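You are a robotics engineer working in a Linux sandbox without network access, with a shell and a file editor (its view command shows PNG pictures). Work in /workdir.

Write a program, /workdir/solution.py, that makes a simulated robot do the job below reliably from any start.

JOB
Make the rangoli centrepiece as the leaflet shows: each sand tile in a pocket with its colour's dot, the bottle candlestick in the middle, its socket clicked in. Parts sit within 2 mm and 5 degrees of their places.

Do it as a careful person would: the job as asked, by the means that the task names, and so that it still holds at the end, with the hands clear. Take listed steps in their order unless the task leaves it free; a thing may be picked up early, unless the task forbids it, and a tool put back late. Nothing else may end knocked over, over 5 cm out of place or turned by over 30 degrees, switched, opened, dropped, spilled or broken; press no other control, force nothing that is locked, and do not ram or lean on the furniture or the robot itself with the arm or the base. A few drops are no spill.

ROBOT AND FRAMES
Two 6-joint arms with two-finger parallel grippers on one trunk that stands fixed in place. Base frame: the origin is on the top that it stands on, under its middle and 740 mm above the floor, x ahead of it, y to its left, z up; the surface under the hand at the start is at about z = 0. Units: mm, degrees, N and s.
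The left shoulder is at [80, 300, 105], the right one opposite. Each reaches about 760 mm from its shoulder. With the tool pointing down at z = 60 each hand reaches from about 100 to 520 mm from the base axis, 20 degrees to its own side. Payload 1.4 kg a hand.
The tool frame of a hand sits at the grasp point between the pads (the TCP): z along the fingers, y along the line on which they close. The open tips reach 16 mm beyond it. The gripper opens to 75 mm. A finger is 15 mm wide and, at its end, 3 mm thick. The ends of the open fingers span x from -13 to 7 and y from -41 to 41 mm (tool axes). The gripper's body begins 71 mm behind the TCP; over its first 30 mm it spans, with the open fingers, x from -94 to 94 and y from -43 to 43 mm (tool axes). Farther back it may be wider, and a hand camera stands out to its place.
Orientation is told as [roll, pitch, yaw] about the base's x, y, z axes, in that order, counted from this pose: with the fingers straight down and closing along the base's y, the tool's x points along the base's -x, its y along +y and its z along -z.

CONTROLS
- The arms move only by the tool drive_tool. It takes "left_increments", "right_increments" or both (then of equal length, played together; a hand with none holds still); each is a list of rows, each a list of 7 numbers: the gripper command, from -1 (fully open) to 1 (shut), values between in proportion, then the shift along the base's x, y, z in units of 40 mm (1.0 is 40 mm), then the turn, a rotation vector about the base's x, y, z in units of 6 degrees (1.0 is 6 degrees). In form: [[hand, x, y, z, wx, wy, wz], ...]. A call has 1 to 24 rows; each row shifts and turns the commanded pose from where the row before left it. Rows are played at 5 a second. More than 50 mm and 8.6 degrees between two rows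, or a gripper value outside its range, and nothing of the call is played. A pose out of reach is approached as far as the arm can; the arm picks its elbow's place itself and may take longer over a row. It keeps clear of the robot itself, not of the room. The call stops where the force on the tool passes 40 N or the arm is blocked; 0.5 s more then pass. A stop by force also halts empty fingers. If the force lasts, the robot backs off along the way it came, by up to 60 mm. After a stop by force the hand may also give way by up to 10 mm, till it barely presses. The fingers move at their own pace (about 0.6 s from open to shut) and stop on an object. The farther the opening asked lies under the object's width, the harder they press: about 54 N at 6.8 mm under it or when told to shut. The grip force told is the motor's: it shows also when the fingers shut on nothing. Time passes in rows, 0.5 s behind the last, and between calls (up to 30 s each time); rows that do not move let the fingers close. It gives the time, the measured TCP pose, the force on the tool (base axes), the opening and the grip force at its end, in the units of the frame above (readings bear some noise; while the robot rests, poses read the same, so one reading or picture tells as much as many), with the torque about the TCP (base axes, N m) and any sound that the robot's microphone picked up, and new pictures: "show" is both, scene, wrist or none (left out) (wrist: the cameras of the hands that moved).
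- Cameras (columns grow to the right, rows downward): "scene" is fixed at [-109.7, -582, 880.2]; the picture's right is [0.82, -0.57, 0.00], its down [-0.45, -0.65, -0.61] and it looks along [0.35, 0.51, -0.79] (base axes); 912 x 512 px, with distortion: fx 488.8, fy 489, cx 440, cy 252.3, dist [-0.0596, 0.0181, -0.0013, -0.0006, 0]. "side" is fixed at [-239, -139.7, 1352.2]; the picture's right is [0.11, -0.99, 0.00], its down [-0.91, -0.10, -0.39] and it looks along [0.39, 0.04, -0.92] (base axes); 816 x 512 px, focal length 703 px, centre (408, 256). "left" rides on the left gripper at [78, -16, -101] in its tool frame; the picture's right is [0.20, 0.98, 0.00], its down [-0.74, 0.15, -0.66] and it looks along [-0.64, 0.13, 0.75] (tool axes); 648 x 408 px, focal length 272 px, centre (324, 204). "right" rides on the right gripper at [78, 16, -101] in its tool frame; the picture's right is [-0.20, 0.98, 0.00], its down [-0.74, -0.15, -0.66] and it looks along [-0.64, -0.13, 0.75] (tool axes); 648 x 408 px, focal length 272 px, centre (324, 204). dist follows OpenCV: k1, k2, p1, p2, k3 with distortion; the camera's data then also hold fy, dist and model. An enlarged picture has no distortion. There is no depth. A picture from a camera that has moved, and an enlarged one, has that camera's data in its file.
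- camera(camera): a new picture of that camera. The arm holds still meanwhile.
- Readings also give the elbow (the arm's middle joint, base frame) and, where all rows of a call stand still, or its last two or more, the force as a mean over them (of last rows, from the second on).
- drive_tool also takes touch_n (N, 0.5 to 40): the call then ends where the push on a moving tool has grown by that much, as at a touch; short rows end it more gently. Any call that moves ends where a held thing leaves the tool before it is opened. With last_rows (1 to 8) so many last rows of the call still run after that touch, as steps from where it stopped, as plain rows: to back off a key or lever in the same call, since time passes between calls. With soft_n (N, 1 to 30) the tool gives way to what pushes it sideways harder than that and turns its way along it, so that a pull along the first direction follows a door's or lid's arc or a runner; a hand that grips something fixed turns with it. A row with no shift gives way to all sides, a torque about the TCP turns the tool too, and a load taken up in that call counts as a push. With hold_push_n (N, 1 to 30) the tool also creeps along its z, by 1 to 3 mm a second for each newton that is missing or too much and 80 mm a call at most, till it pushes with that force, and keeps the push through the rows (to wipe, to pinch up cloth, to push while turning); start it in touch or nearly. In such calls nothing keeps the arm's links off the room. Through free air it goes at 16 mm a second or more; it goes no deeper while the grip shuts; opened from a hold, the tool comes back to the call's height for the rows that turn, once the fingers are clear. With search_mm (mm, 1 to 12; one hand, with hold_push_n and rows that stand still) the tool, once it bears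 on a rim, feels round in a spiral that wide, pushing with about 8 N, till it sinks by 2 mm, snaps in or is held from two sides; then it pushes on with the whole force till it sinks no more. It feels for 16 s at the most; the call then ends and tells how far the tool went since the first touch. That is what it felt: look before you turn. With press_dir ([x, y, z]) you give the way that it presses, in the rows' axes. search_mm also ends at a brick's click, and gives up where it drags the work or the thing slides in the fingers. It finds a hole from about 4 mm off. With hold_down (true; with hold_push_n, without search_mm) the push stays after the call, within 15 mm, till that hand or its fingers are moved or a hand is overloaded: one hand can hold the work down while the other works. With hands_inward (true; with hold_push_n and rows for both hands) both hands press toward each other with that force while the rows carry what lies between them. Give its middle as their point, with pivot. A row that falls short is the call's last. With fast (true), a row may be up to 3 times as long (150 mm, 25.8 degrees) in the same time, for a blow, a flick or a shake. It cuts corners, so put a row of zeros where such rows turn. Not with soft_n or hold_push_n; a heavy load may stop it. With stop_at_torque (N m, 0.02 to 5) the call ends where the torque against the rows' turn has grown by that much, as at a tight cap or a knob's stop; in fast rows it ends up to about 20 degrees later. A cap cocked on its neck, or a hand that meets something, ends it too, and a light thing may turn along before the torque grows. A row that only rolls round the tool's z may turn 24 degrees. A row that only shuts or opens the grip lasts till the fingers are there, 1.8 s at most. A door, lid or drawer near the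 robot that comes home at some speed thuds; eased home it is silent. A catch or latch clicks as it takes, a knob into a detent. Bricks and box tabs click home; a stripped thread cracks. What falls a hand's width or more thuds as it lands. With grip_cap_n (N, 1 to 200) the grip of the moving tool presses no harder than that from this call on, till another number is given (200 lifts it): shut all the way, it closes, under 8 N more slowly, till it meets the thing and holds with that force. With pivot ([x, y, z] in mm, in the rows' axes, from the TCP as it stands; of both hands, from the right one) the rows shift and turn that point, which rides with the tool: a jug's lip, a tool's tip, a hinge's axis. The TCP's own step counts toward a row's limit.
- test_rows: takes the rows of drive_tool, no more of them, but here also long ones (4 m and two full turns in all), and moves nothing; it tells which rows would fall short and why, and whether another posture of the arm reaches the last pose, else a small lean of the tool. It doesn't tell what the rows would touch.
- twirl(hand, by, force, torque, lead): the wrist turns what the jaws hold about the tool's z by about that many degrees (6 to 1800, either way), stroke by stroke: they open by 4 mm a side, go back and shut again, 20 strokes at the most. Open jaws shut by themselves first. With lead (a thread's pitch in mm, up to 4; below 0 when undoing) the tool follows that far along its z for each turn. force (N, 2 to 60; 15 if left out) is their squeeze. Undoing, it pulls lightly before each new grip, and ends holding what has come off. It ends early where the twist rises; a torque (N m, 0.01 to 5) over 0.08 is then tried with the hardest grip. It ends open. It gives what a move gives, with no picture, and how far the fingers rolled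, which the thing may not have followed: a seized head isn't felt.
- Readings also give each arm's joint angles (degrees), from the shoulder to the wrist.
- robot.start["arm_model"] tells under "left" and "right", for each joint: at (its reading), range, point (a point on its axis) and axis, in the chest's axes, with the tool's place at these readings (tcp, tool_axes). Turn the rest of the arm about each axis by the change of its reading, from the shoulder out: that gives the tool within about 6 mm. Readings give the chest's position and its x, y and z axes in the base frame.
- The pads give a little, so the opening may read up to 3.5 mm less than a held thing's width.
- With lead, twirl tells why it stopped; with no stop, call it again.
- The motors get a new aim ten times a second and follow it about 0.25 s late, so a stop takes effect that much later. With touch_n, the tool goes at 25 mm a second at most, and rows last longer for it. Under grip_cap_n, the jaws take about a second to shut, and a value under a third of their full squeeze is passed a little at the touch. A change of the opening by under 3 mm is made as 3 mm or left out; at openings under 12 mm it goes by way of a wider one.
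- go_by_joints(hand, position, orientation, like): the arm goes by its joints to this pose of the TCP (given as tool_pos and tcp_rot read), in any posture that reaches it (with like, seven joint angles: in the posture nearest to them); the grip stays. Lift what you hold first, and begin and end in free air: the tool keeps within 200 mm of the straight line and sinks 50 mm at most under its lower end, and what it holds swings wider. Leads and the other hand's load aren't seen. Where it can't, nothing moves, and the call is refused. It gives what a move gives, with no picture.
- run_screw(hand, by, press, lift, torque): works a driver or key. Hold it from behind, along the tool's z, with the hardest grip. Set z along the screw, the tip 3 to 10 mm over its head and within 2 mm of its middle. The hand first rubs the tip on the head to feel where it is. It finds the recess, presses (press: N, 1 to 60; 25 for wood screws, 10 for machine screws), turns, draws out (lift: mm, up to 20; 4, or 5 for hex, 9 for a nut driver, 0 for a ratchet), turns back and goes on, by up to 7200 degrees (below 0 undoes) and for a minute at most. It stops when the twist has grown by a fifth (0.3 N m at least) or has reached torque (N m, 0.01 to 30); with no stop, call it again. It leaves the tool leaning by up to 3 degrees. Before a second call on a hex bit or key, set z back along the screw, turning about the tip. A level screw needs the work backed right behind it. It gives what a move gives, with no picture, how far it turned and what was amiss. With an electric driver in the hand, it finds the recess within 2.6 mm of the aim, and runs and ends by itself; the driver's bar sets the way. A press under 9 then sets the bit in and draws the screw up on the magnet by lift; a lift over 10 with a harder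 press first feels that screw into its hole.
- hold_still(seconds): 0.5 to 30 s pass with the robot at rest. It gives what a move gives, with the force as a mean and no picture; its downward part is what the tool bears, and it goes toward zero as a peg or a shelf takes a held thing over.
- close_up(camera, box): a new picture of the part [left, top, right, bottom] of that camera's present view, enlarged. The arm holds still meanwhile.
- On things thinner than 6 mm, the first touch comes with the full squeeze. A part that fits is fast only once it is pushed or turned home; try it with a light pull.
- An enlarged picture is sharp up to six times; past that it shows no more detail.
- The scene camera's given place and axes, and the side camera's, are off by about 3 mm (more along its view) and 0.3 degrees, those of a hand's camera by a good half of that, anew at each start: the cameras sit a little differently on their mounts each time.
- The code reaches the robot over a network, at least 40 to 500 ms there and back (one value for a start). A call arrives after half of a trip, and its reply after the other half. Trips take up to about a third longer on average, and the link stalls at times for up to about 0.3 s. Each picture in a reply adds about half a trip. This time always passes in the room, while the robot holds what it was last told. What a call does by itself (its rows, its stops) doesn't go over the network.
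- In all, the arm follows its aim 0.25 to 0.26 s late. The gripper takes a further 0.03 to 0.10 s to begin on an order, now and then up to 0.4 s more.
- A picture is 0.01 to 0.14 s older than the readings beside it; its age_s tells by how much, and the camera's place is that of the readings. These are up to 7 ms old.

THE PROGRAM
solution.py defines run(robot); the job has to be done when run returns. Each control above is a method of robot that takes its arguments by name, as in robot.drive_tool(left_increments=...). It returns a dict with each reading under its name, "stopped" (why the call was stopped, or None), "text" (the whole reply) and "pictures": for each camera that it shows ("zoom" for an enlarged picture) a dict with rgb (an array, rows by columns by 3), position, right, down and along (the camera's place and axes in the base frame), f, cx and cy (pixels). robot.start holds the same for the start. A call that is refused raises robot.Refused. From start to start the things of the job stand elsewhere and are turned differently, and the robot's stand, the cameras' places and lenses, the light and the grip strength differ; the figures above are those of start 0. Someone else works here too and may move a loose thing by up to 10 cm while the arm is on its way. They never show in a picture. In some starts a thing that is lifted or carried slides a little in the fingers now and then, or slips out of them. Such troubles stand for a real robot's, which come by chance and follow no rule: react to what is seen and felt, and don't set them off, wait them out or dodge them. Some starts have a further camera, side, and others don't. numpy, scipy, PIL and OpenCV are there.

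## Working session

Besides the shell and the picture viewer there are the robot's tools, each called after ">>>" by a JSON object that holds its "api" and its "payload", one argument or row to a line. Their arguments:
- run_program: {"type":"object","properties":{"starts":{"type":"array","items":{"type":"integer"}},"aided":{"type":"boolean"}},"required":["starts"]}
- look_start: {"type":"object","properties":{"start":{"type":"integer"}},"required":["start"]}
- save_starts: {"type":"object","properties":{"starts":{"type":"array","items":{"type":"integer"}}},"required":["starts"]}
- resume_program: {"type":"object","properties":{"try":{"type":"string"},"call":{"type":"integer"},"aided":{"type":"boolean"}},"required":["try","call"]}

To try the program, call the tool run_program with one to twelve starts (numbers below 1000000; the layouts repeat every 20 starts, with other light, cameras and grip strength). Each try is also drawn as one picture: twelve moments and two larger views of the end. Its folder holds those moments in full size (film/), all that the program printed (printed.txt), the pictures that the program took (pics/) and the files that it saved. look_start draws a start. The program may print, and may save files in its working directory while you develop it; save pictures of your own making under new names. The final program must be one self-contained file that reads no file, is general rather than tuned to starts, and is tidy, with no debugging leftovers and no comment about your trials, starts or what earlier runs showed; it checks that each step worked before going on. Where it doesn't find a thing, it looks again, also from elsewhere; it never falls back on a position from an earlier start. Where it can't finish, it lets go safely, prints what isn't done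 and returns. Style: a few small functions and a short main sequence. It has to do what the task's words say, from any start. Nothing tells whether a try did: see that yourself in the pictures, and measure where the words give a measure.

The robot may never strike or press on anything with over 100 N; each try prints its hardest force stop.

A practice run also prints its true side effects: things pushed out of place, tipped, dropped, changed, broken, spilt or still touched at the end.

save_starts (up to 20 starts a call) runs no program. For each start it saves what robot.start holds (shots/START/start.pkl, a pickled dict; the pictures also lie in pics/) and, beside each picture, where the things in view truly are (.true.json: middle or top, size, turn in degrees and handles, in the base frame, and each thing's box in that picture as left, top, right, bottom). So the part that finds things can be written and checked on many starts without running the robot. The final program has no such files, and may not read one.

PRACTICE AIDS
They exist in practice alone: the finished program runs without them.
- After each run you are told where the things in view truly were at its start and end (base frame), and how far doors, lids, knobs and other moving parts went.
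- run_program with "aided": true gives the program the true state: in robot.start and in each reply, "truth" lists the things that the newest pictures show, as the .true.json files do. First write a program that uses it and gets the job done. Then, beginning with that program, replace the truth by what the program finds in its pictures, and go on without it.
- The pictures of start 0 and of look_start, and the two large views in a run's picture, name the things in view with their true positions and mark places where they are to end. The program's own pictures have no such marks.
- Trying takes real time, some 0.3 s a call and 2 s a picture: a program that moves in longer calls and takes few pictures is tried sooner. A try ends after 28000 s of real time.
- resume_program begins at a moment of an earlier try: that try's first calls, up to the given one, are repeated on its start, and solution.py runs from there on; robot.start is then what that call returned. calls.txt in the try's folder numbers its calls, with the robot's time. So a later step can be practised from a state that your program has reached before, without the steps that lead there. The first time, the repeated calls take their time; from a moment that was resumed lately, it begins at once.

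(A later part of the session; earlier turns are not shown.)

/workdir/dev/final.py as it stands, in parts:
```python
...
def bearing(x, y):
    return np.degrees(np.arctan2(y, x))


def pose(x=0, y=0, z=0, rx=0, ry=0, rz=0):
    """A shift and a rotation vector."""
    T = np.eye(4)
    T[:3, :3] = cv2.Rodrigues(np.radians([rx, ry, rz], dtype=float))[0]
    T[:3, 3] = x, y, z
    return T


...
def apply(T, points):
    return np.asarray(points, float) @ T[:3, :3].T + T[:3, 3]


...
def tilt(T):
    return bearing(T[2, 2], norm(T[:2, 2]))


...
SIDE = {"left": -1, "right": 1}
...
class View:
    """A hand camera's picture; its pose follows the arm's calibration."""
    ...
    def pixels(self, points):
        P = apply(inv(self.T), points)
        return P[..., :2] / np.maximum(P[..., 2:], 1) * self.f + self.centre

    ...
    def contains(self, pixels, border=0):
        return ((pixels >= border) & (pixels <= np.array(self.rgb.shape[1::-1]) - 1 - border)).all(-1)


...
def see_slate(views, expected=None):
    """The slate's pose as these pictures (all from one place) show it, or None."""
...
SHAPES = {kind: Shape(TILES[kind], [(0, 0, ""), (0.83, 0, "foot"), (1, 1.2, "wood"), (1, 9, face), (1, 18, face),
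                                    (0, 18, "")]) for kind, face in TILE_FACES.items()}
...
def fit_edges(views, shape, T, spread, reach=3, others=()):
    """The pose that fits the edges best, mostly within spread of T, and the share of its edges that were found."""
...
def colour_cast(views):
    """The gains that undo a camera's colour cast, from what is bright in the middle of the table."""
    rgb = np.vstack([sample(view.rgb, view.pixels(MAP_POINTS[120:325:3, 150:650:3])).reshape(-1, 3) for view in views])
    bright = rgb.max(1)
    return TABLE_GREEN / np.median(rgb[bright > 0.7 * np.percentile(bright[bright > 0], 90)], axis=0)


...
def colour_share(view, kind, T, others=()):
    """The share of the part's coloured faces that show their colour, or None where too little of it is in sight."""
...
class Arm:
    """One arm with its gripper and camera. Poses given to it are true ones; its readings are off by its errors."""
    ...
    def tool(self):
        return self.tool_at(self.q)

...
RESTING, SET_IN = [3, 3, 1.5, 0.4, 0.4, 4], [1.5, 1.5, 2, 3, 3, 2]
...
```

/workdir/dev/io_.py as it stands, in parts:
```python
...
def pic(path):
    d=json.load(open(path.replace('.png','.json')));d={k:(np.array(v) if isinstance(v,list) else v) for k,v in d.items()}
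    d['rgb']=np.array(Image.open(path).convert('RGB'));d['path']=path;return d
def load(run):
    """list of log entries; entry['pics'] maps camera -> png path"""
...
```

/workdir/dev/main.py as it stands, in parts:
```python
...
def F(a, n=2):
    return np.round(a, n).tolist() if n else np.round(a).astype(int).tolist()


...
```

```bash
cd /workdir; ls runs/042_start10010 | head -30; ls runs/042_start10010/pics | tail -30; ls dev
```

```text
calls.txt
film
film.png
pics
printed.txt
solution.py
678_right.json
678_right.png
679_zoom.json
679_zoom.png
694_right.json
694_right.png
695_zoom.json
695_zoom.png
697_right.json
697_right.png
698_zoom.json
698_zoom.png
706_zoom.json
706_zoom.png
709_zoom.json
709_zoom.png
710_right.json
710_right.png
711_zoom.json
711_zoom.png
721_right.json
721_right.png
722_zoom.json
722_zoom.png
725_zoom.json
725_zoom.png
728_zoom.json
728_zoom.png
731_zoom.json
731_zoom.png
__pycache__
build.py
c1.py
c2.py
c4012.pkl
c901.pkl
cal005.pkl
cal005b.pkl
cal9_4.pkl
cases.pkl
cases.py
ed.py
ends.py
exp1.py
fail_11.pkl
fail_23.pkl
fail_3.pkl
fail_37.pkl
fail_6.pkl
fail_9.pkl
final.py
finals.py
guard.pkl
guard2.pkl
hard_017_start12_324.pkl
hard_017_start12_437.pkl
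hard_017_start14_376.pkl
hard_017_start14_413.pkl
hard_017_start4_434.pkl
hard_017_start5_365.pkl
held.py
heldviews.pkl
io_.py
kin.py
lean.py
m0.txt
m1.py
m1.txt
m2.py
m3.py
m4.py
m4012.pkl
m5.py
m6.py
m7.py
m8.py
main.py
mc.py
mc2.py
mc_a.txt
mc_a_old.txt
mc_b.txt
mc_b_old.txt
misses.py
mk.py
mode
off.py
old019
old026
old_p6_slide.txt
old_p7.txt
old_p7_slide.txt
opt_survey.py
p1_geom.py
p2_vis.py
p3_parts.py
p4_find.py
p5_arm.py
p6_plan.py
p7_job.py
p9_dev.py
parts2.pkl
press.py
press_rows.pkl
r_a.pkl
r_b.pkl
r_new.pkl
r_old.pkl
refine.py
rel.pkl
res0.py
resume.py
seatlist.pkl
seats.py
show.py
sim.py
surv.pkl
surv2.pkl
t1.py
t10.py
t11.py
t12.py
t13.py
t14.py
t15.py
t16.py
t17.py
t18.py
t19.py
t2.py
t20.py
t21.py
t22.py
t23.py
t24.py
t25.py
t26.py
t27.py
t28.py
t29.py
t3.py
t30.py
t31.py
t32.py
t33.py
t34.py
t35.py
t36.py
t37.py
t38.py
t39.py
t4.py
t40.py
t41.py
t42.py
t43.py
t44.py
t45.py
t46.py
t47.py
t5.py
t50.py
t51.py
t52.py
t53.py
t54.py
t55.py
t56.py
t57.py
t58.py
t58.txt
t59.py
t6.py
t60.py
t61.py
t62.py
t63.py
t64.py
t65.py
t66.py
t67.py
t68.py
t7.py
t8.py
t9.py
views.pkl
vis.py
wrapper.py
wrapper_lost.py
wrapper_redo.py
zooms.py
```

```bash
cd /workdir; cat dev/t68.py; cat dev/zooms.py; head -5 runs/042_start10010/calls.txt | cut -c1-300; cat dev/wrapper.py; cat dev/off.py; cat dev/p9_dev.py | head -80
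```

```text
from off import *
import pickle
def rebuild(run,s,zooms,upto):
    R=f'/workdir/runs/{run}/pics/'
    names=sorted((os.path.basename(f)[:-4] for f in glob.glob(R+'*.png')),key=lambda n:int(n.split('_')[0]))
    st=pickle.load(open(f'/workdir/shots/{s}/start.pkl','rb'))
    A={h:Arm(SimpleNamespace(start=st),h) for h in SIDE};V={};z=0;order=['left']*4+['right']*4+['left']*5+['right']*5
    for n in names:
        k=int(n.split('_')[0]);c=n.split('_')[1]
        if k==0 or k>upto: continue
        if c=='zoom' and z<18: h=order[z];z+=1
        else: h=c if c in SIDE else last
        last=h;V[k]=View(A[h],pic(R+n+'.png'))
    for h in A: A[h].cast=A[h].gain=colour_cast([v for k,v in V.items() if k<60 and v.arm is A[h]])
    b=Bench(list(A.values()));sg=b.sight_slate([v for k,v in V.items() if k<=zooms]);b.slate=calibrate(b.arms,sg,b.slate)
    for v in V.values(): v.update()
    return b,A,V
if __name__=='__main__':
    b,A,V=rebuild('038_start4012',4012,117,580)
    for k in (526,532,536,537,538,560,561,562): V[k].width=24.5 if k>526 else 40
    print(F(V[537].q,0),F(V[537].tool,2))
    S=b.slate_in(V[537]);print('S',between(b.slate,S))
    S0=b.slate_in(V[516]);print('S ring',between(b.slate,S0))
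    tool=V[536].tool
    import copy
    for pitch in range(9):
        way=GRASPS['socket'][pitch];print(pitch,round(tilt(tool@inv(way.T)),1),end='; ')
    way=min(GRASPS['socket'],key=lambda w:tilt(tool@inv(w.T)))
    ims=[]
    for k in (532,536,560):
        v=copy.copy(V[k]);v.T,v.tool=inv(v.tool)@v.T,np.eye(4)
        H,share=fit_edges([v],SHAPES['socket'],inv(way.T),HELD,6);print('\nheld',k,between(inv(way.T),H),share,'world',F(between(b.slate,V[k].tool@H)))
        if k==536: held=H
        if k<560: ims.append(overlay(v,[(SHAPES['socket'],H)]))
    T=S@pose(z=-6);others=[(SHAPES['ring'],b.slate@pose(z=102)),(SHAPES['socket'],V[538].tool@held)]
    B,share=fit_edges([V[538]],SHAPES['bottle'],T,[3,3,2,.7,.7,.1],5,others);print('bottle',between(T,B),share,'top',apply(B,[0,0,150])-apply(T,[0,0,150]))
    ims+=[overlay(V[538],[(SHAPES['bottle'],B)]+others[1:]),overlay(V[538],[(SHAPES['bottle'],T)]+others)]
    save(ims,2)
    pickle.dump((b.slate,{h:A[h].errors for h in A}),open('c4012.pkl','wb'))
    pickle.dump(dict(held=held,S=S,B=B),open('m4012.pkl','wb'))
import glob,sys,os,cv2,numpy as np
r=sys.argv[1];a,b=int(sys.argv[2]),int(sys.argv[3]);ims=[]
for f in sorted(glob.glob(f'/workdir/runs/{r}/pics/*_zoom.png'),key=lambda f:int(os.path.basename(f).split('_')[0])):
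    n=int(os.path.basename(f).split('_')[0])
    if a<=n<=b:
        im=cv2.resize(cv2.imread(f),(240,151),interpolation=cv2.INTER_AREA);cv2.putText(im,str(n),(5,20),0,.6,(255,255,0),2);ims.append(im)
while len(ims)%8: ims.append(ims[0]*0)
cv2.imwrite(f'/workdir/v/{sys.argv[4]}.png',np.vstack([np.hstack(ims[k:k+8]) for k in range(0,len(ims),8)]))
1 5.4 s drive_tool
2 10.9 s drive_tool
3 15.5 s drive_tool
4 15.8 s camera
5 19.6 s drive_tool
import os,sys,traceback,time,json,pickle
os.environ['OMP_NUM_THREADS']=os.environ['OPENBLAS_NUM_THREADS']='1'
sys.path.insert(0,'/workdir/dev')
import main
from kin import Rec
def run(robot):
    fresh=robot.start['time_s']<.1
    main.REC[0]=robot=Rec(robot)
    try:
        if fresh: main.run(robot)
        else:
            import resume;resume.go(robot)
    except Exception:
        main.log(traceback.format_exc());print('CRASH',traceback.format_exc()[-200:])
    main.log('cpu',time.process_time())
"""offline helpers"""
import os,glob,json,numpy as np
os.environ['OMP_NUM_THREADS']='1'
from io_ import load,pic
from PIL import Image
np.set_printoptions(precision=2,suppress=True,linewidth=200)
_src=''.join(open(f).read() for f in sorted(glob.glob('/workdir/dev/p[0-9]_*.py')))
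open('/workdir/dev/main.py','w').write(_src)
from main import *
import main
def fake_arms(L):
    A={}
    for h in('left','right'):
        r=L[0]['r'];rx,ry,rz=r[h+'_tcp_rot']
        T=pose(*r[h+'_tool_pos'],rz=rz)@pose(ry=ry)@pose(rx=rx)@FINGERS_DOWN
        A[h]=SimpleNamespace(hand=h,width=75,play=0,errors=ERROR_MEAN.copy(),mount=inv(T)@camera_pose(pic(L[0]['pics'][h])),gain=np.ones(3),cast=np.ones(3))
    return A
def views_of(L,A):
    V={}
    for e in L[1:]:
        for h in A:
            if h+'_width' in e['r']: A[h].width=e['r'][h+'_width']
        for c,f in e['pics'].items():
            h=e['kw'].get('camera') if c=='zoom' else c
            if h in A: V[e['n']]=View(A[h],pic(f))
    return V
def truth(s):
    seen={}
    for f in glob.glob(f'/workdir/shots/{s%20}/pics/*.true.json'):
        for t in json.load(open(f))['things']: seen[(t['name'],tuple(t['centre']))]=t
    return list(seen.values())
def save(ims,cols,name='a'):
    h=max(i.shape[0] for i in ims);w=max(i.shape[1] for i in ims);W=np.zeros((h*((len(ims)+cols-1)//cols),w*cols,3),np.uint8)
    for k,i in enumerate(ims): W[(k//cols)*h:(k//cols)*h+i.shape[0],(k%cols)*w:(k%cols)*w+i.shape[1]]=i
    Image.fromarray(W).save(f'/workdir/v/{name}.png')
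def cal_run(name,ns=None):
    L=load(name);A=fake_arms(L);V=views_of(L,A);S=None;sg=[]
    for n,v in V.items():
        if v.f>300 or (ns and n not in ns): continue
        s=see_slate([v],S)
        if s is not None:
            S=s if S is None else S;sg.append((v,inv(v.T)@s))
    S=calibrate(list(A.values()),sg,S)
    for v in V.values(): v.update()
    return L,A,V,S,sg
def overlay(view,items,k=1.0,fingers=False):
    im=cv2.resize(view.rgb,None,fx=k,fy=k,interpolation=cv2.INTER_CUBIC)
    for shape,T in items:
        eye=view.T[:3,3];P=shape.edges(T,eye)[0]
        P=P[in_sight(view,P,items)]
        for p in (view.pixels(P)+.5)*k-.5:
            if abs(p).max()<5000: cv2.circle(im,tuple(np.round(p*16).astype(int)),20,(0,255,255),-1,cv2.LINE_AA,4)
    if fingers:
        for t in blockers(view,[]): cv2.polylines(im,[np.round((view.pixels(t)+.5)*k).astype(np.int32)],True,(255,0,255),1)
    return im
def bench_of(r,D=None):
    import pickle
    D=D or pickle.load(open('/workdir/dev/surv2.pkl','rb'));A,V,S=D[r]
    L=load(r);st=dict(L[0]['r']);st['pictures']={k:pic(v) for k,v in L[0]['pics'].items()}
    b=Bench([Arm(SimpleNamespace(start=st),h) for h in SIDE]);b.slate=S;V=list(V.values());[v.__dict__.pop('colours',0) for v in V];b.map_table(V)
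    for a in b.arms: a.errors=A[a.hand].errors
    b.places=b.read_places(V);b.take_stock(V);b.V=V
    return b
def map_pic(b,box,k=6):
    H=b.heights();im=np.dstack([np.clip(H*8,0,255),b.green*70,np.clip(H*2,0,255)]).astype(np.uint8)
    (i0,i1),(j0,j1)=cells(np.array([[box[0],box[2]],[box[1],box[3]]]))
    return cv2.resize(im[i0:i1,j0:j1][::-1,::-1].copy(),None,fx=k,fy=k,interpolation=0)
def replay(run):
    """views of a run with the calibration that it used"""
    import pickle
    L=load(run);A=fake_arms(L);fs=sorted(glob.glob(f'/workdir/runs/{run}/bench*.pkl'),key=lambda f:int(f.split('bench')[-1][:-4]))
    b=pickle.load(open(fs[0],'rb'))
    for a in b.arms: A[a.hand].errors=a.errors
    b.fixed=b.fixed.astype(np.float32)
    return L,views_of(L,A),b


def F(a, n=2):
    return np.round(a, n).tolist() if n else np.round(a).astype(int).tolist()


REC = [None]


def log(*a):
    if REC[0]:
        with open('notes.txt', 'a') as f:
            print(f'[{REC[0].n}]', *a, file=f)
    else:
        print(*a)


def dump(bench):
    import copy, pickle
    if REC[0]:
        b = copy.copy(bench)
        b.arms = [copy.copy(a) for a in b.arms]
        for a in b.arms:
            a.robot = a.reply = None
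            if a.load:
                a.load = SimpleNamespace(**{**vars(a.load), 'view': None})
        b.parts = [SimpleNamespace(**{**vars(p), 'view': None}) for p in b.parts]
        b.doubts, b.fixed = [], b.fixed.astype(np.float16)
        pickle.dump(b, open(f'bench{REC[0].n}.pkl', 'wb'))
```

```bash
cd /workdir; python dev/zooms.py runs/042_start10010 600 740 a
```

```text
Traceback (most recent call last):
  File "/workdir/dev/zooms.py", line 8, in <module>
    cv2.imwrite(f'/workdir/v/{sys.argv[4]}.png',np.vstack([np.hstack(ims[k:k+8]) for k in range(0,len(ims),8)]))
                                                ~~~~~~~~~^^^^^^^^^^^^^^^^^^^^^^^^^^^^^^^^^^^^^^^^^^^^^^^^^^^^^^
ValueError: need at least one array to concatenate
```

View /workdir/v/a.png

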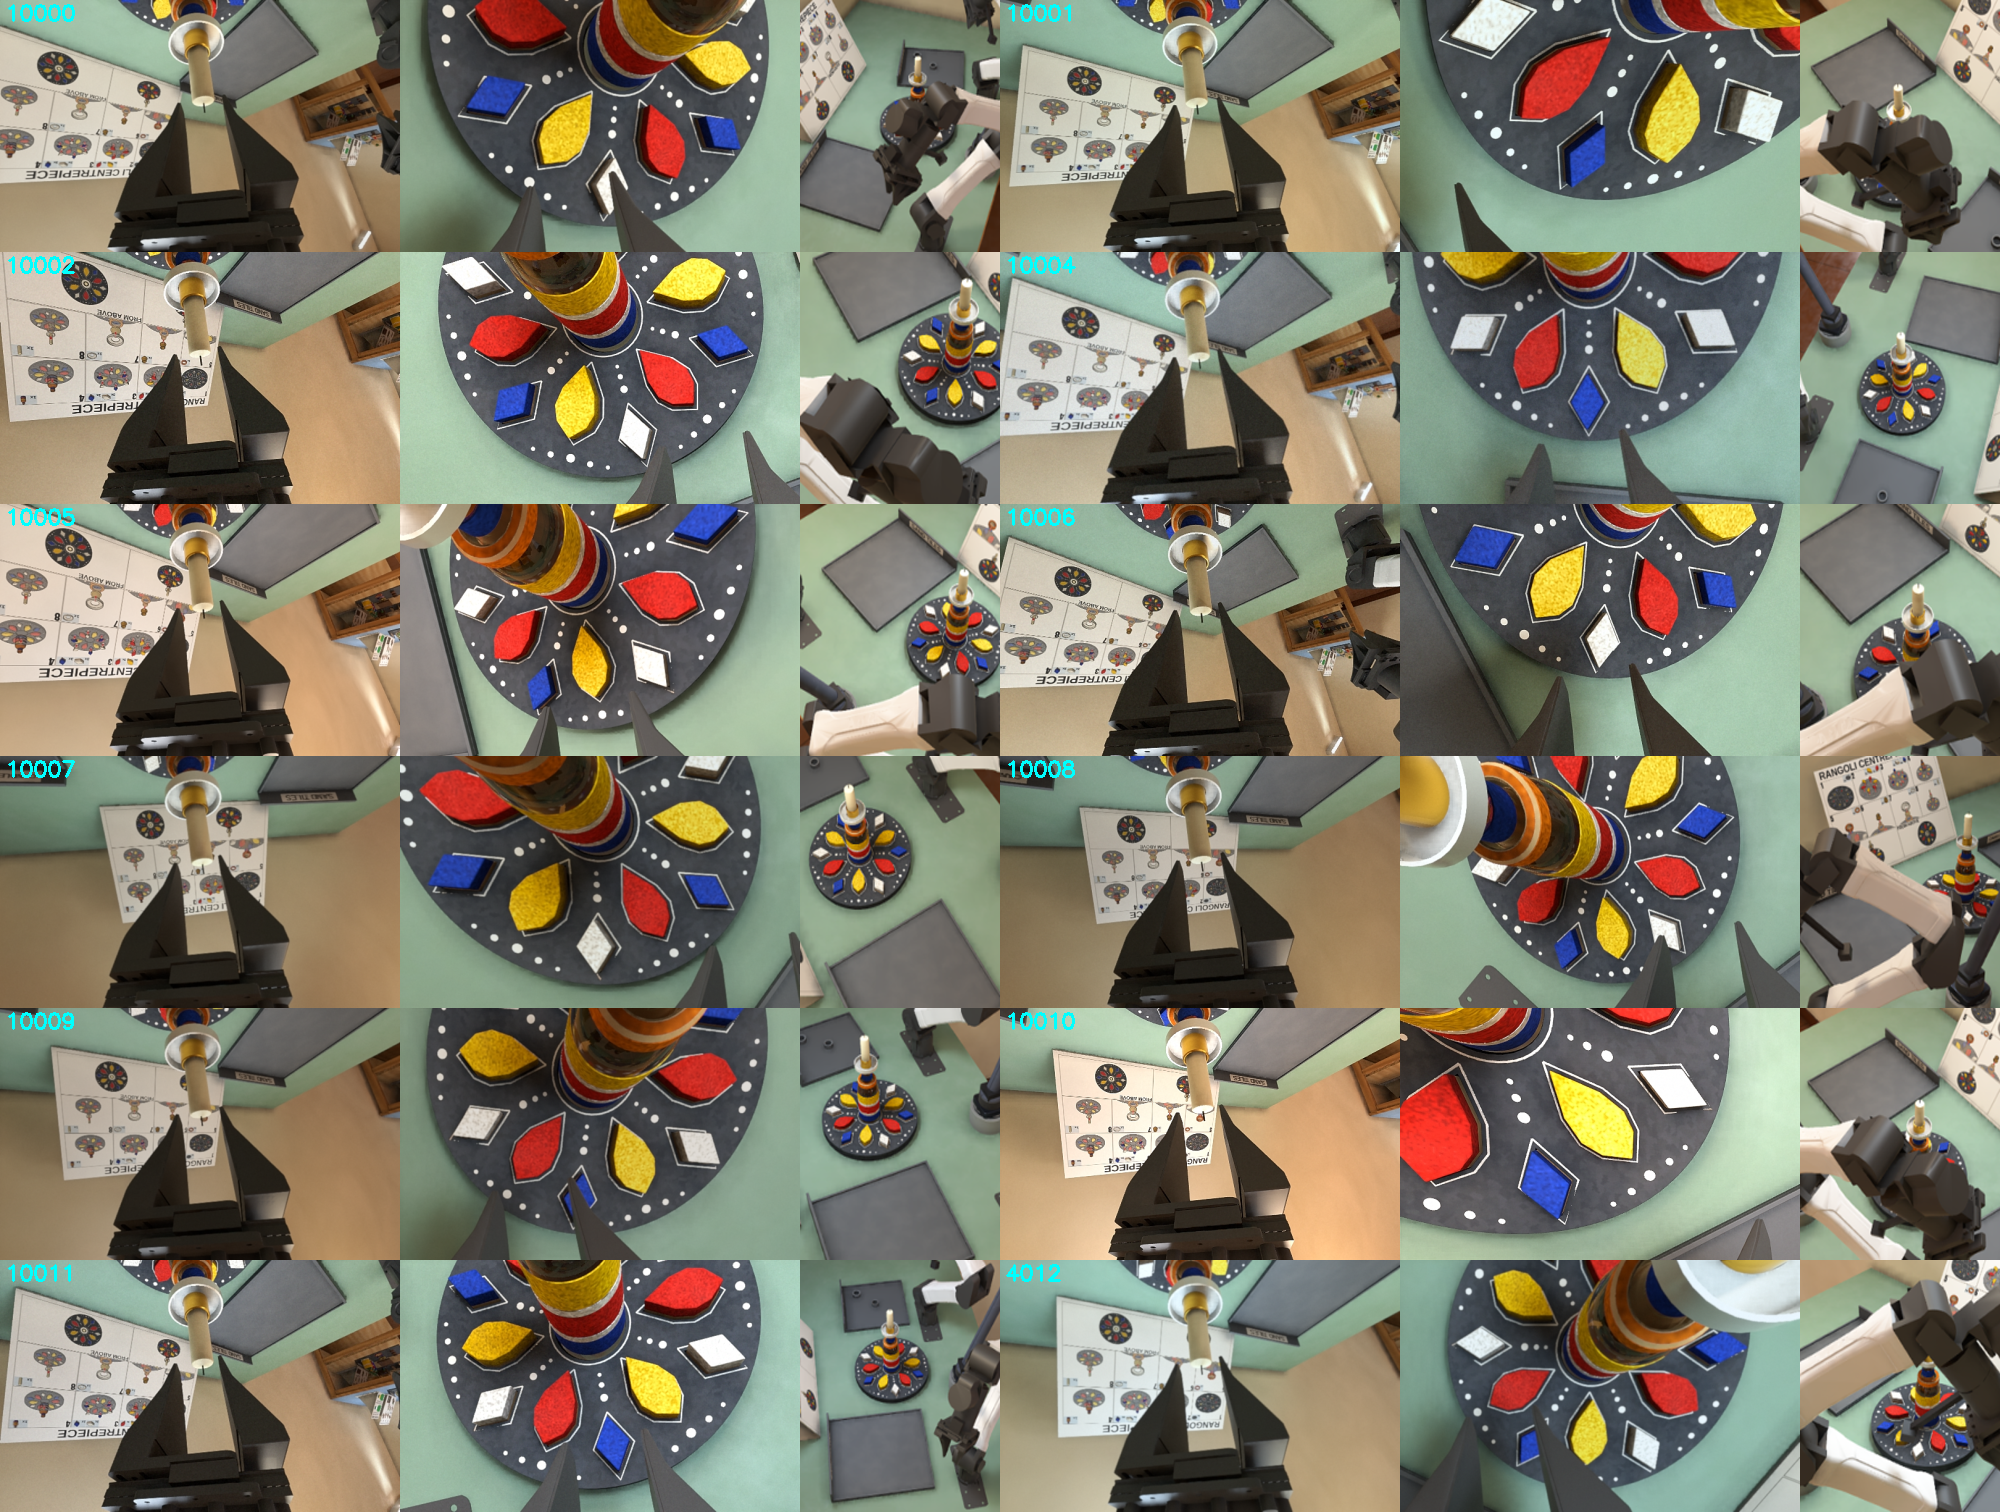

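```bash
cd /workdir; python dev/zooms.py 042_start10010 560 740 a
```

```text
(no output)
```

View /workdir/v/a.png

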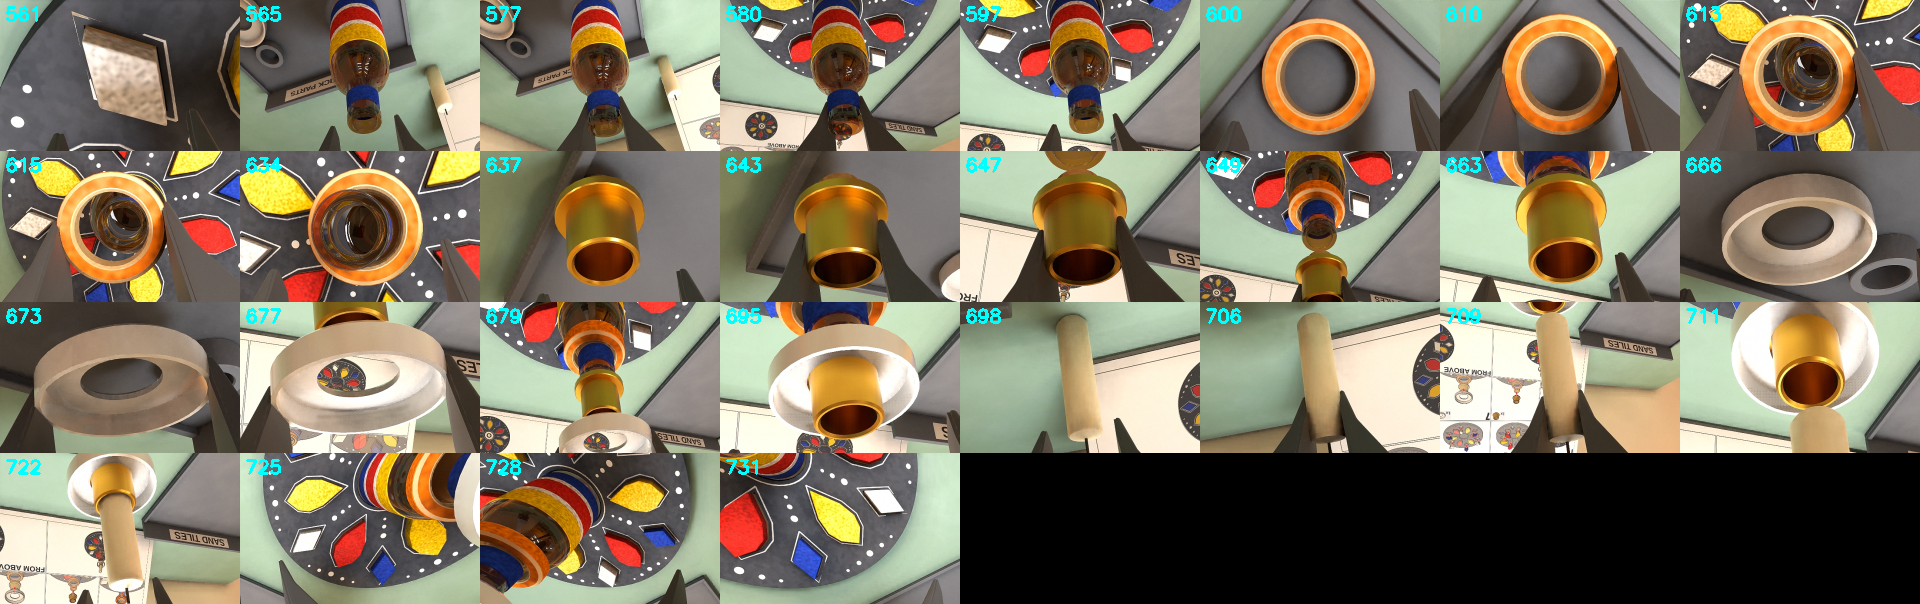

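```bash
cd /workdir; python dev/zooms.py 042_start4012 480 800 a; ls shots | tr '\n' ' '; nproc; free -g | head -2
```

```text
0 1 10 1000 1001 1002 1004 1005 1006 1007 1008 1009 1010 1011 1012 1013 1014 1015 1016 1017 1018 1019 1020 1021 1022 1024 1025 1026 1027 1028 1029 1030 1031 1032 1033 1034 1035 1036 1037 1038 1039 1040 1041 1042 1044 1045 1046 1047 1048 1049 1050 1051 1052 1053 1054 1055 1056 1057 1058 1059 1060 1061 1062 1064 1065 1066 1067 1068 1069 1070 1071 1072 1073 1074 1075 1076 1077 1078 1079 1080 1081 1082 1084 1085 1086 1087 1088 1089 1090 1091 1092 1093 1094 1095 1096 1097 1098 1099 11 1100 1101 1102 1104 1105 12 13 14 15 16 17 18 19 2 4 4012 5 6 7 8 9 901 2
               total        used        free      shared  buff/cache   available
Mem:               3           0           3           0           0           3
```

View /workdir/v/a.png

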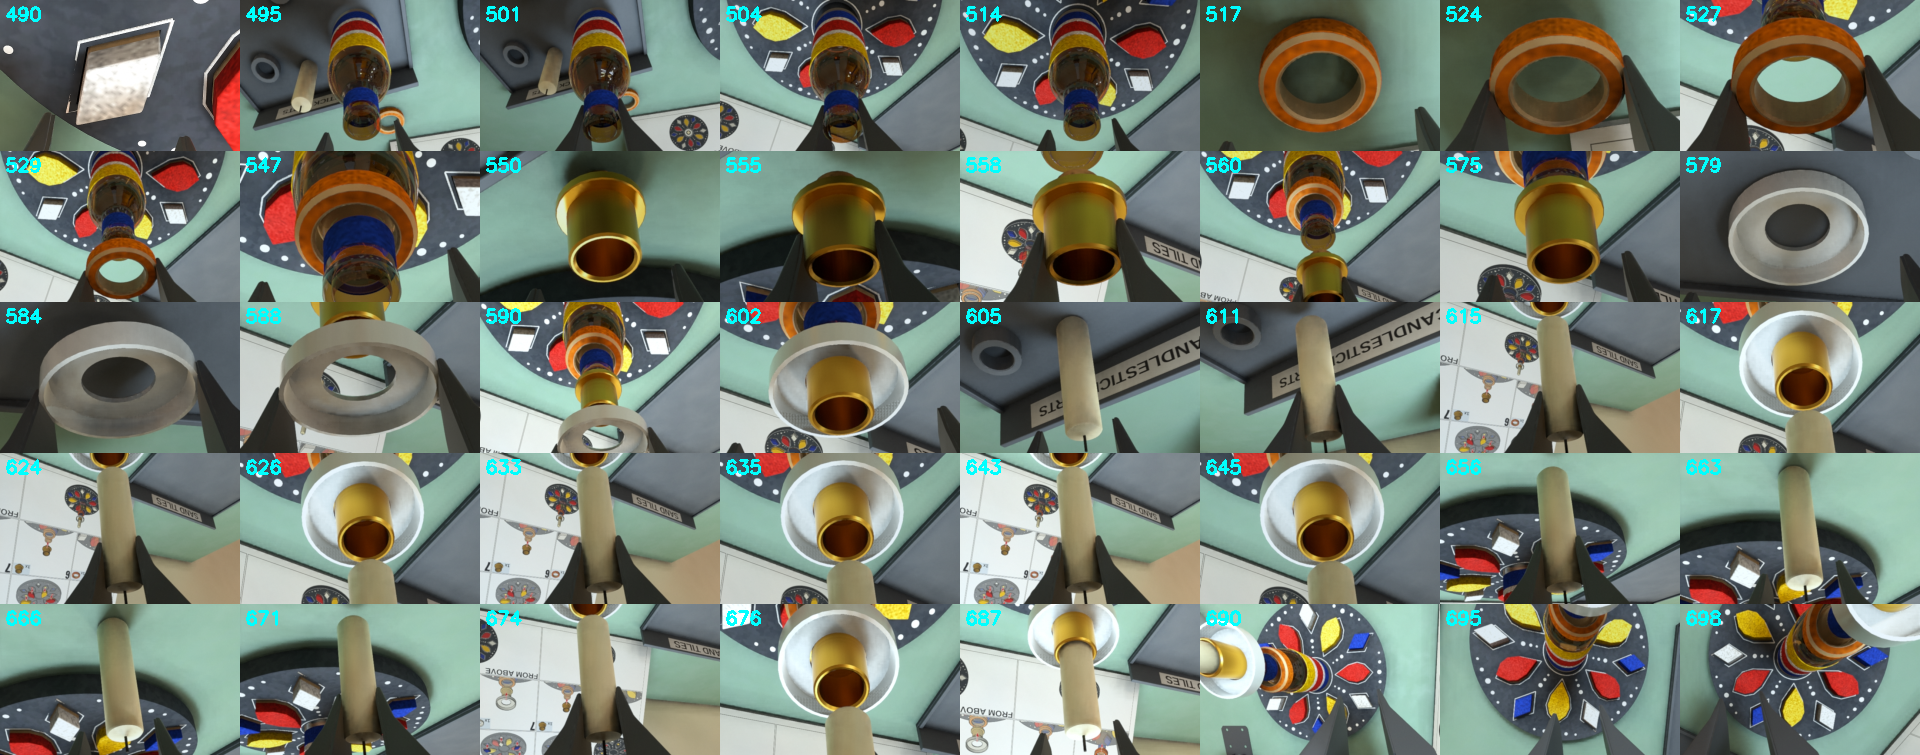

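>>> {"api": "save_starts", "payload": {
  "starts": [10000,10001,10002,10004,10005,10006,10007,10008,10009,10010,10011]
}}

```text
shots/10000: start.pkl, pics/000_scene.true.json, pics/000_right.true.json, pics/000_left.true.json, pics/000_side.true.json
shots/10001: start.pkl, pics/000_scene.true.json, pics/000_right.true.json, pics/000_left.true.json, pics/000_side.true.json
shots/10002: start.pkl, pics/000_scene.true.json, pics/000_right.true.json, pics/000_left.true.json, pics/000_side.true.json
shots/10004: start.pkl, pics/000_scene.true.json, pics/000_right.true.json, pics/000_left.true.json, pics/000_side.true.json
shots/10005: start.pkl, pics/000_scene.true.json, pics/000_right.true.json, pics/000_left.true.json, pics/000_side.true.json
shots/10006: start.pkl, pics/000_scene.true.json, pics/000_right.true.json, pics/000_left.true.json, pics/000_side.true.json
shots/10007: start.pkl, pics/000_scene.true.json, pics/000_right.true.json, pics/000_left.true.json, pics/000_side.true.json
shots/10008: start.pkl, pics/000_scene.true.json, pics/000_right.true.json, pics/000_left.true.json, pics/000_side.true.json
shots/10009: start.pkl, pics/000_scene.true.json, pics/000_right.true.json, pics/000_left.true.json, pics/000_side.true.json
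shots/10010: start.pkl, pics/000_scene.true.json, pics/000_right.true.json, pics/000_left.true.json, pics/000_side.true.json
shots/10011: start.pkl, pics/000_scene.true.json, pics/000_right.true.json, pics/000_left.true.json, pics/000_side.true.json
```

```bash
cd /workdir; ls runs | grep -E '^(033|034|037|038)_' | tr '\n' ' '; cat dev/seats.py | head -60; cat dev/kin.py | head -60; cat dev/resume.py; cat dev/wrapper_redo.py
```

```text
033_start3013 033_start3014 033_start3015 033_start3016 033_start3017 033_start3018 033_start3019 033_start3020 033_start3021 033_start3022 033_start3024 033_start3025 034_start3026 034_start3027 034_start3028 034_start3029 034_start3030 034_start3031 034_start3032 034_start517 034_start644 034_start738 034_start859 034_start901 037_start4000 037_start4001 037_start4002 037_start4004 037_start4005 037_start4006 037_start4007 037_start4008 037_start4009 037_start4017 037_start4018 037_start4019 038_start4010 038_start4011 038_start4012 038_start4013 038_start4014 038_start4015 038_start4016 038_start5101 038_start6217 038_start7330 038_start8444 038_start9552 import os,re,sys,numpy as np
want=sys.argv[1]
for run in sorted(os.listdir('../runs')):
    f=f'../runs/{run}/notes.txt'
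    if not os.path.exists(f) or not run.startswith(tuple(sys.argv[2:])): continue
    kind=None;out=[]
    for line in open(f):
        m=re.match(r'\[(\d+)\] MOVE (.*?) (left|right) .*-> (\w+)',line)
        if m: kind=m[2];last='';n=0;continue
        if kind!=want: continue
        if ' bottle [' in line: bot=line.split('bottle')[1].strip()
        if ' step ' in line or ' down ' in line: last=line.split(None,2)[2].strip();n+=1
        if ' seat ' in line: print(run,n,last,'| seat',line.split('seat')[1].strip(),'| b',bot[:13])
import numpy as np, json
from scipy.spatial.transform import Rotation as Ro
SIDE={'left':-1,'right':1}
L1,L2,L3,BEND=264.05,252.25,74.0,13.77
TCP=np.array([44.0,0,166.3])
LO=np.array([-145,-86,4,-87,-86,-116.]);HI=np.array([145,116,173,87,86,116.])
DOWN=np.diag([-1.,1,-1])
def rot(ax,deg): return Ro.from_euler(ax,deg,degrees=True).as_matrix()
def pose(R,p):
    T=np.eye(4);T[:3,:3]=R;T[:3,3]=p;return T
def fk(hand,q):
    a,b,c,d,e,g=q
    u=lambda t:np.array([np.sin(np.radians(t)),0,np.cos(np.radians(t))])
    Rz=rot('z',a)
    W=np.array([60,-300*SIDE[hand],105])+Rz@(np.array([20,0,0])+L1*u(b)+L2*u(b+c-BEND)+L3*u(b+c+d))
    R=Rz@rot('y',b+c+d)@rot('x',e)@rot('z',g)
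    return pose(R,W+R@TCP)
def ik(hand,T):
    R=T[:3,:3];W=T[:3,3]-R@TCP-np.array([60,-300*SIDE[hand],105])
    a=np.degrees(np.arctan2(W[1],W[0]))
    th,e,g=Ro.from_matrix(rot('z',-a)@R).as_euler('YXZ',degrees=True);th%=360
    x=np.hypot(W[0],W[1])-20-L3*np.sin(np.radians(th));z=W[2]-L3*np.cos(np.radians(th))
    k=(x*x+z*z-L1*L1-L2*L2)/(2*L1*L2)
    if abs(k)>1: return None
    el=np.arccos(k);b=np.degrees(np.arctan2(x,z)-np.arctan2(L2*np.sin(el),L1+L2*np.cos(el)))
    c=np.degrees(el)+BEND
    return np.array([a,b,c,th-b-c,e,g])
def margin(q): return -99 if q is None else min((q-LO).min(),(HI-q).min())
def joints(hand,r):
    j=r[hand+'_joint angles'];s=SIDE[hand]
    return np.array([s*j[0],j[1],j[3],j[4],s*(j[5]-90),s*j[6]])
def read(hand,r):
    return pose(rot('xyz',r[hand+'_tcp_rot'])@DOWN,r[hand+'_tool_pos'])
def tp(x,y,z,yaw=0,pitch=0,roll=0):
    return pose(rot('z',yaw)@rot('y',-pitch)@rot('x',roll)@DOWN,[x,y,z])
def diff(A,B):
    return np.r_[B[:3,3]-A[:3,3],np.degrees(Ro.from_matrix(B[:3,:3]@A[:3,:3].T).as_rotvec())]
class Rec:
    def __init__(s,robot):
        s.r=robot;s.n=0;s.start=robot.start;s.Refused=robot.Refused;s.f=open('log.jsonl','w');s.put('start',{},robot.start)
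    def put(s,name,kw,r):
        d={k:v for k,v in r.items() if k not in('pictures',)}
        d['cams']=list(r.get('pictures',{}) or {})
        s.f.write(json.dumps({'n':s.n,'call':name,'kw':kw,'r':d},default=lambda o:o.tolist())+'\n');s.f.flush()
    def __getattr__(s,name):
        def f(**kw):
            r=getattr(s.r,name)(**kw);s.n+=1;s.put(name,kw,r);return r
        return f
class Arm:
    def __init__(s,robot,hand):
        s.robot=robot;s.hand=hand;s.r=robot.start;s.cmd=read(hand,s.r);s.grip=-1
    @property
    def T(s): return read(s.hand,s.r)
    @property
    def q(s): return joints(s.hand,s.r)
    def play(s,poses,still=0,**kw):
        rows=[]
        for P in poses:
            d=diff(s.cmd,P);rows.append([s.grip,*(d[:3]/40),*(d[3:]/6)]);s.cmd=P
        rows+=[[s.grip,0,0,0,0,0,0]]*still
from main import *
import main,pickle
def go(robot):
    st=pickle.load(open('/workdir/shots/4012/start.pkl','rb'));slate,errors=pickle.load(open('/workdir/dev/c4012.pkl','rb'));M=pickle.load(open('/workdir/dev/m4012.pkl','rb'))
    arm=Arm(SimpleNamespace(start=st),'right');arm.robot=SimpleNamespace(start=st,drive_tool=robot.drive_tool,camera=robot.camera,close_up=robot.close_up);arm.errors=errors['right'];arm.opening=0
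    arm.note(robot.drive_tool(right_increments=[[1,0,0,0,0,0,0]]));arm.play=0
    arm.load=SimpleNamespace(kind='socket',held=M['held'])
    S=M['B']@pose(z=6) if open('/workdir/dev/mode').read().strip()=='B' else M['S']
    goal=S@pose(z=132);goal=goal@pose(rz=heading(inv(goal)@arm.tool@M['held']))
    aim=goal@inv(M['held'])
    arm.settle(pose(z=20)@aim,1.5);arm.settle(pose(z=15)@aim,.6)
    sh=arm.shift
    def shift(step,pace=12):
        sh(step,pace);arm.look(corners_of('socket',goal@pose(z=-10))*1+0) 
    arm.shift=shift
    print(slide_home(arm,goal));robot.camera(camera='scene')
import os,sys,traceback,time,json,pickle
os.environ['OMP_NUM_THREADS']=os.environ['OPENBLAS_NUM_THREADS']='1'
sys.path.insert(0,'/workdir/dev')
import main
from kin import Rec
from collections import Counter
_cs=main.check_seat;C=Counter()
def check_seat(bench,arm,part,place):
    _cs(bench,arm,part,place)
    C[part.kind]+=1
    if part.kind in('ring','dish','candle','bottle','red petal','white diamond') and C[part.kind]<=2:
        part.place=None
        raise main.Trouble('forced redo '+part.kind)
main.check_seat=check_seat
def run(robot):
    main.REC[0]=robot=Rec(robot)
    try: main.run(robot)
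    except Exception:
        main.log(traceback.format_exc());print('CRASH',traceback.format_exc()[-200:])
    main.log('cpu',time.process_time())
```

```bash
cd /workdir/dev; cat > t70.py <<'EOF'
from off import *
import pickle,sys
def run_views(run):
    R=f'/workdir/runs/{run}/pics/'
    names=sorted((os.path.basename(f)[:-4] for f in glob.glob(R+'*.png')),key=lambda n:int(n.split('_')[0]))
    s=run.split('start')[1];f=f'/workdir/shots/{s}/start.pkl'
    st=pickle.load(open(f if os.path.exists(f) else '/workdir/shots/0/start.pkl','rb'))
    if not os.path.exists(f): st['pictures']={h:pic(R+f'000_{h}.png') for h in SIDE}
    A={h:Arm(SimpleNamespace(start=st),h) for h in SIDE}
    names=[n for n in names if n.split('_')[1] in ('left','right','zoom') and not n.startswith('000')]
    for h in A:
        A[h].cast=A[h].gain=colour_cast([View(A[h],pic(R+n+'.png')) for n in names[:20] if n.endswith(h)]);A[h].width=40
    for a,b in zip(names[-75:],names[-74:]):
        if not a.endswith('zoom') and b.endswith('zoom') and int(b.split('_')[0])==int(a.split('_')[0])+1:
            arm=A[a.split('_')[1]]
            w=View(arm,pic(R+a+'.png'))
            if w.tool[2,3]>150:
                yield int(b.split('_')[0]),w,View(arm,pic(R+b+'.png'))
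if __name__=='__main__':
  for run in sys.argv[1:]:
    out=[];keep=[]
    for n,w,z in run_views(run):
        S=see_slate([w])
        if S is None: continue
        w.colours
        G=S@pose(z=102)
        c=colour_share(w,'ring',G,[(SHAPES['bottle'],S@pose(z=-6))])
        if not c or c<.4 or not z.contains(z.pixels(apply(G,[[0,0,6]])),30).all(): continue
        B,sb=fit_edges([w,z],SHAPES['bottle'],S@pose(z=-6),[2,2,1,.4,.4,.1],4,[(SHAPES['ring'],G)])
        G=B@pose(z=108)
        T,sr=fit_edges([z],SHAPES['ring'],G,SET_IN,5,[(SHAPES['bottle'],B)])
        D=inv(G)@T;mid=apply(D,[0,0,6])-[0,0,6];ax=B[:3,:3]@D[:3,2]-B[:3,2]
        ray=z.T[:3,3]-G[:3,3]
        out.append(f'{n}: el{bearing(norm(ray[:2]),ray[2]):.0f} off{F(B[:3,:3]@mid,1)} tilt{F(np.degrees(ax[:2]),1)}={tilt(D):.1f} sh{sb:.2f}/{sr:.2f}')
    print(run,*out,sep='\n    ',flush=True)
EOF
time python t70.py 042_start4012 042_start10010 042_start10000 042_start10001 042_start10009 042_start10011
```

```text
042_start4012
    547: el52 off[0.3, -0.7, -0.5] tilt[1.0, -1.0]=1.4 sh0.73/0.78
    560: el54 off[-0.2, -1.0, 0.0] tilt[0.9, -1.3]=1.6 sh0.68/0.85
    590: el55 off[0.2, -1.1, -0.3] tilt[1.6, -1.4]=2.2 sh0.65/0.89
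042_start10010
    615: el79 off[-0.3, 1.5, -2.0] tilt[-0.5, 0.4]=0.7 sh0.63/0.27
    634: el80 off[1.9, 0.2, -0.5] tilt[0.2, 1.8]=1.8 sh0.86/0.97
042_start10000
    513: el55 off[0.1, -0.5, -0.4] tilt[0.8, -1.3]=1.5 sh0.81/0.82
    528: el57 off[-0.1, -0.7, -0.2] tilt[0.6, -1.4]=1.5 sh0.74/0.92
    563: el57 off[-0.0, -0.7, -0.5] tilt[0.6, -1.5]=1.6 sh0.65/0.92
042_start10001
    542: el54 off[0.2, -0.5, -0.6] tilt[0.6, -0.7]=0.9 sh0.81/0.81
    562: el56 off[-0.1, -0.7, -0.2] tilt[0.7, -0.9]=1.2 sh0.76/0.94
    593: el57 off[-0.1, -0.6, -0.5] tilt[0.5, -0.6]=0.7 sh0.72/0.90
042_start10009
    514: el47 off[0.2, -0.3, -0.3] tilt[1.2, -0.2]=1.3 sh0.80/0.90
    534: el60 off[0.0, -0.5, 0.0] tilt[1.2, -0.4]=1.2 sh0.71/0.92
    571: el60 off[0.1, -0.3, -0.0] tilt[1.3, 0.0]=1.3 sh0.69/0.92
042_start10011
    535: el81 off[-0.7, 1.5, -1.6] tilt[-0.4, 0.6]=0.8 sh0.64/0.31
    560: el81 off[0.8, 0.2, -0.7] tilt[-0.3, -0.6]=0.7 sh0.86/0.96
    578: el59 off[0.6, -0.1, 0.0] tilt[2.3, 0.3]=2.3 sh0.75/0.95
    610: el59 off[0.7, -0.0, -0.4] tilt[2.3, 0.3]=2.4 sh0.70/0.91
real	0m26.837s
user	0m30.625s
sys	0m0.713s
```

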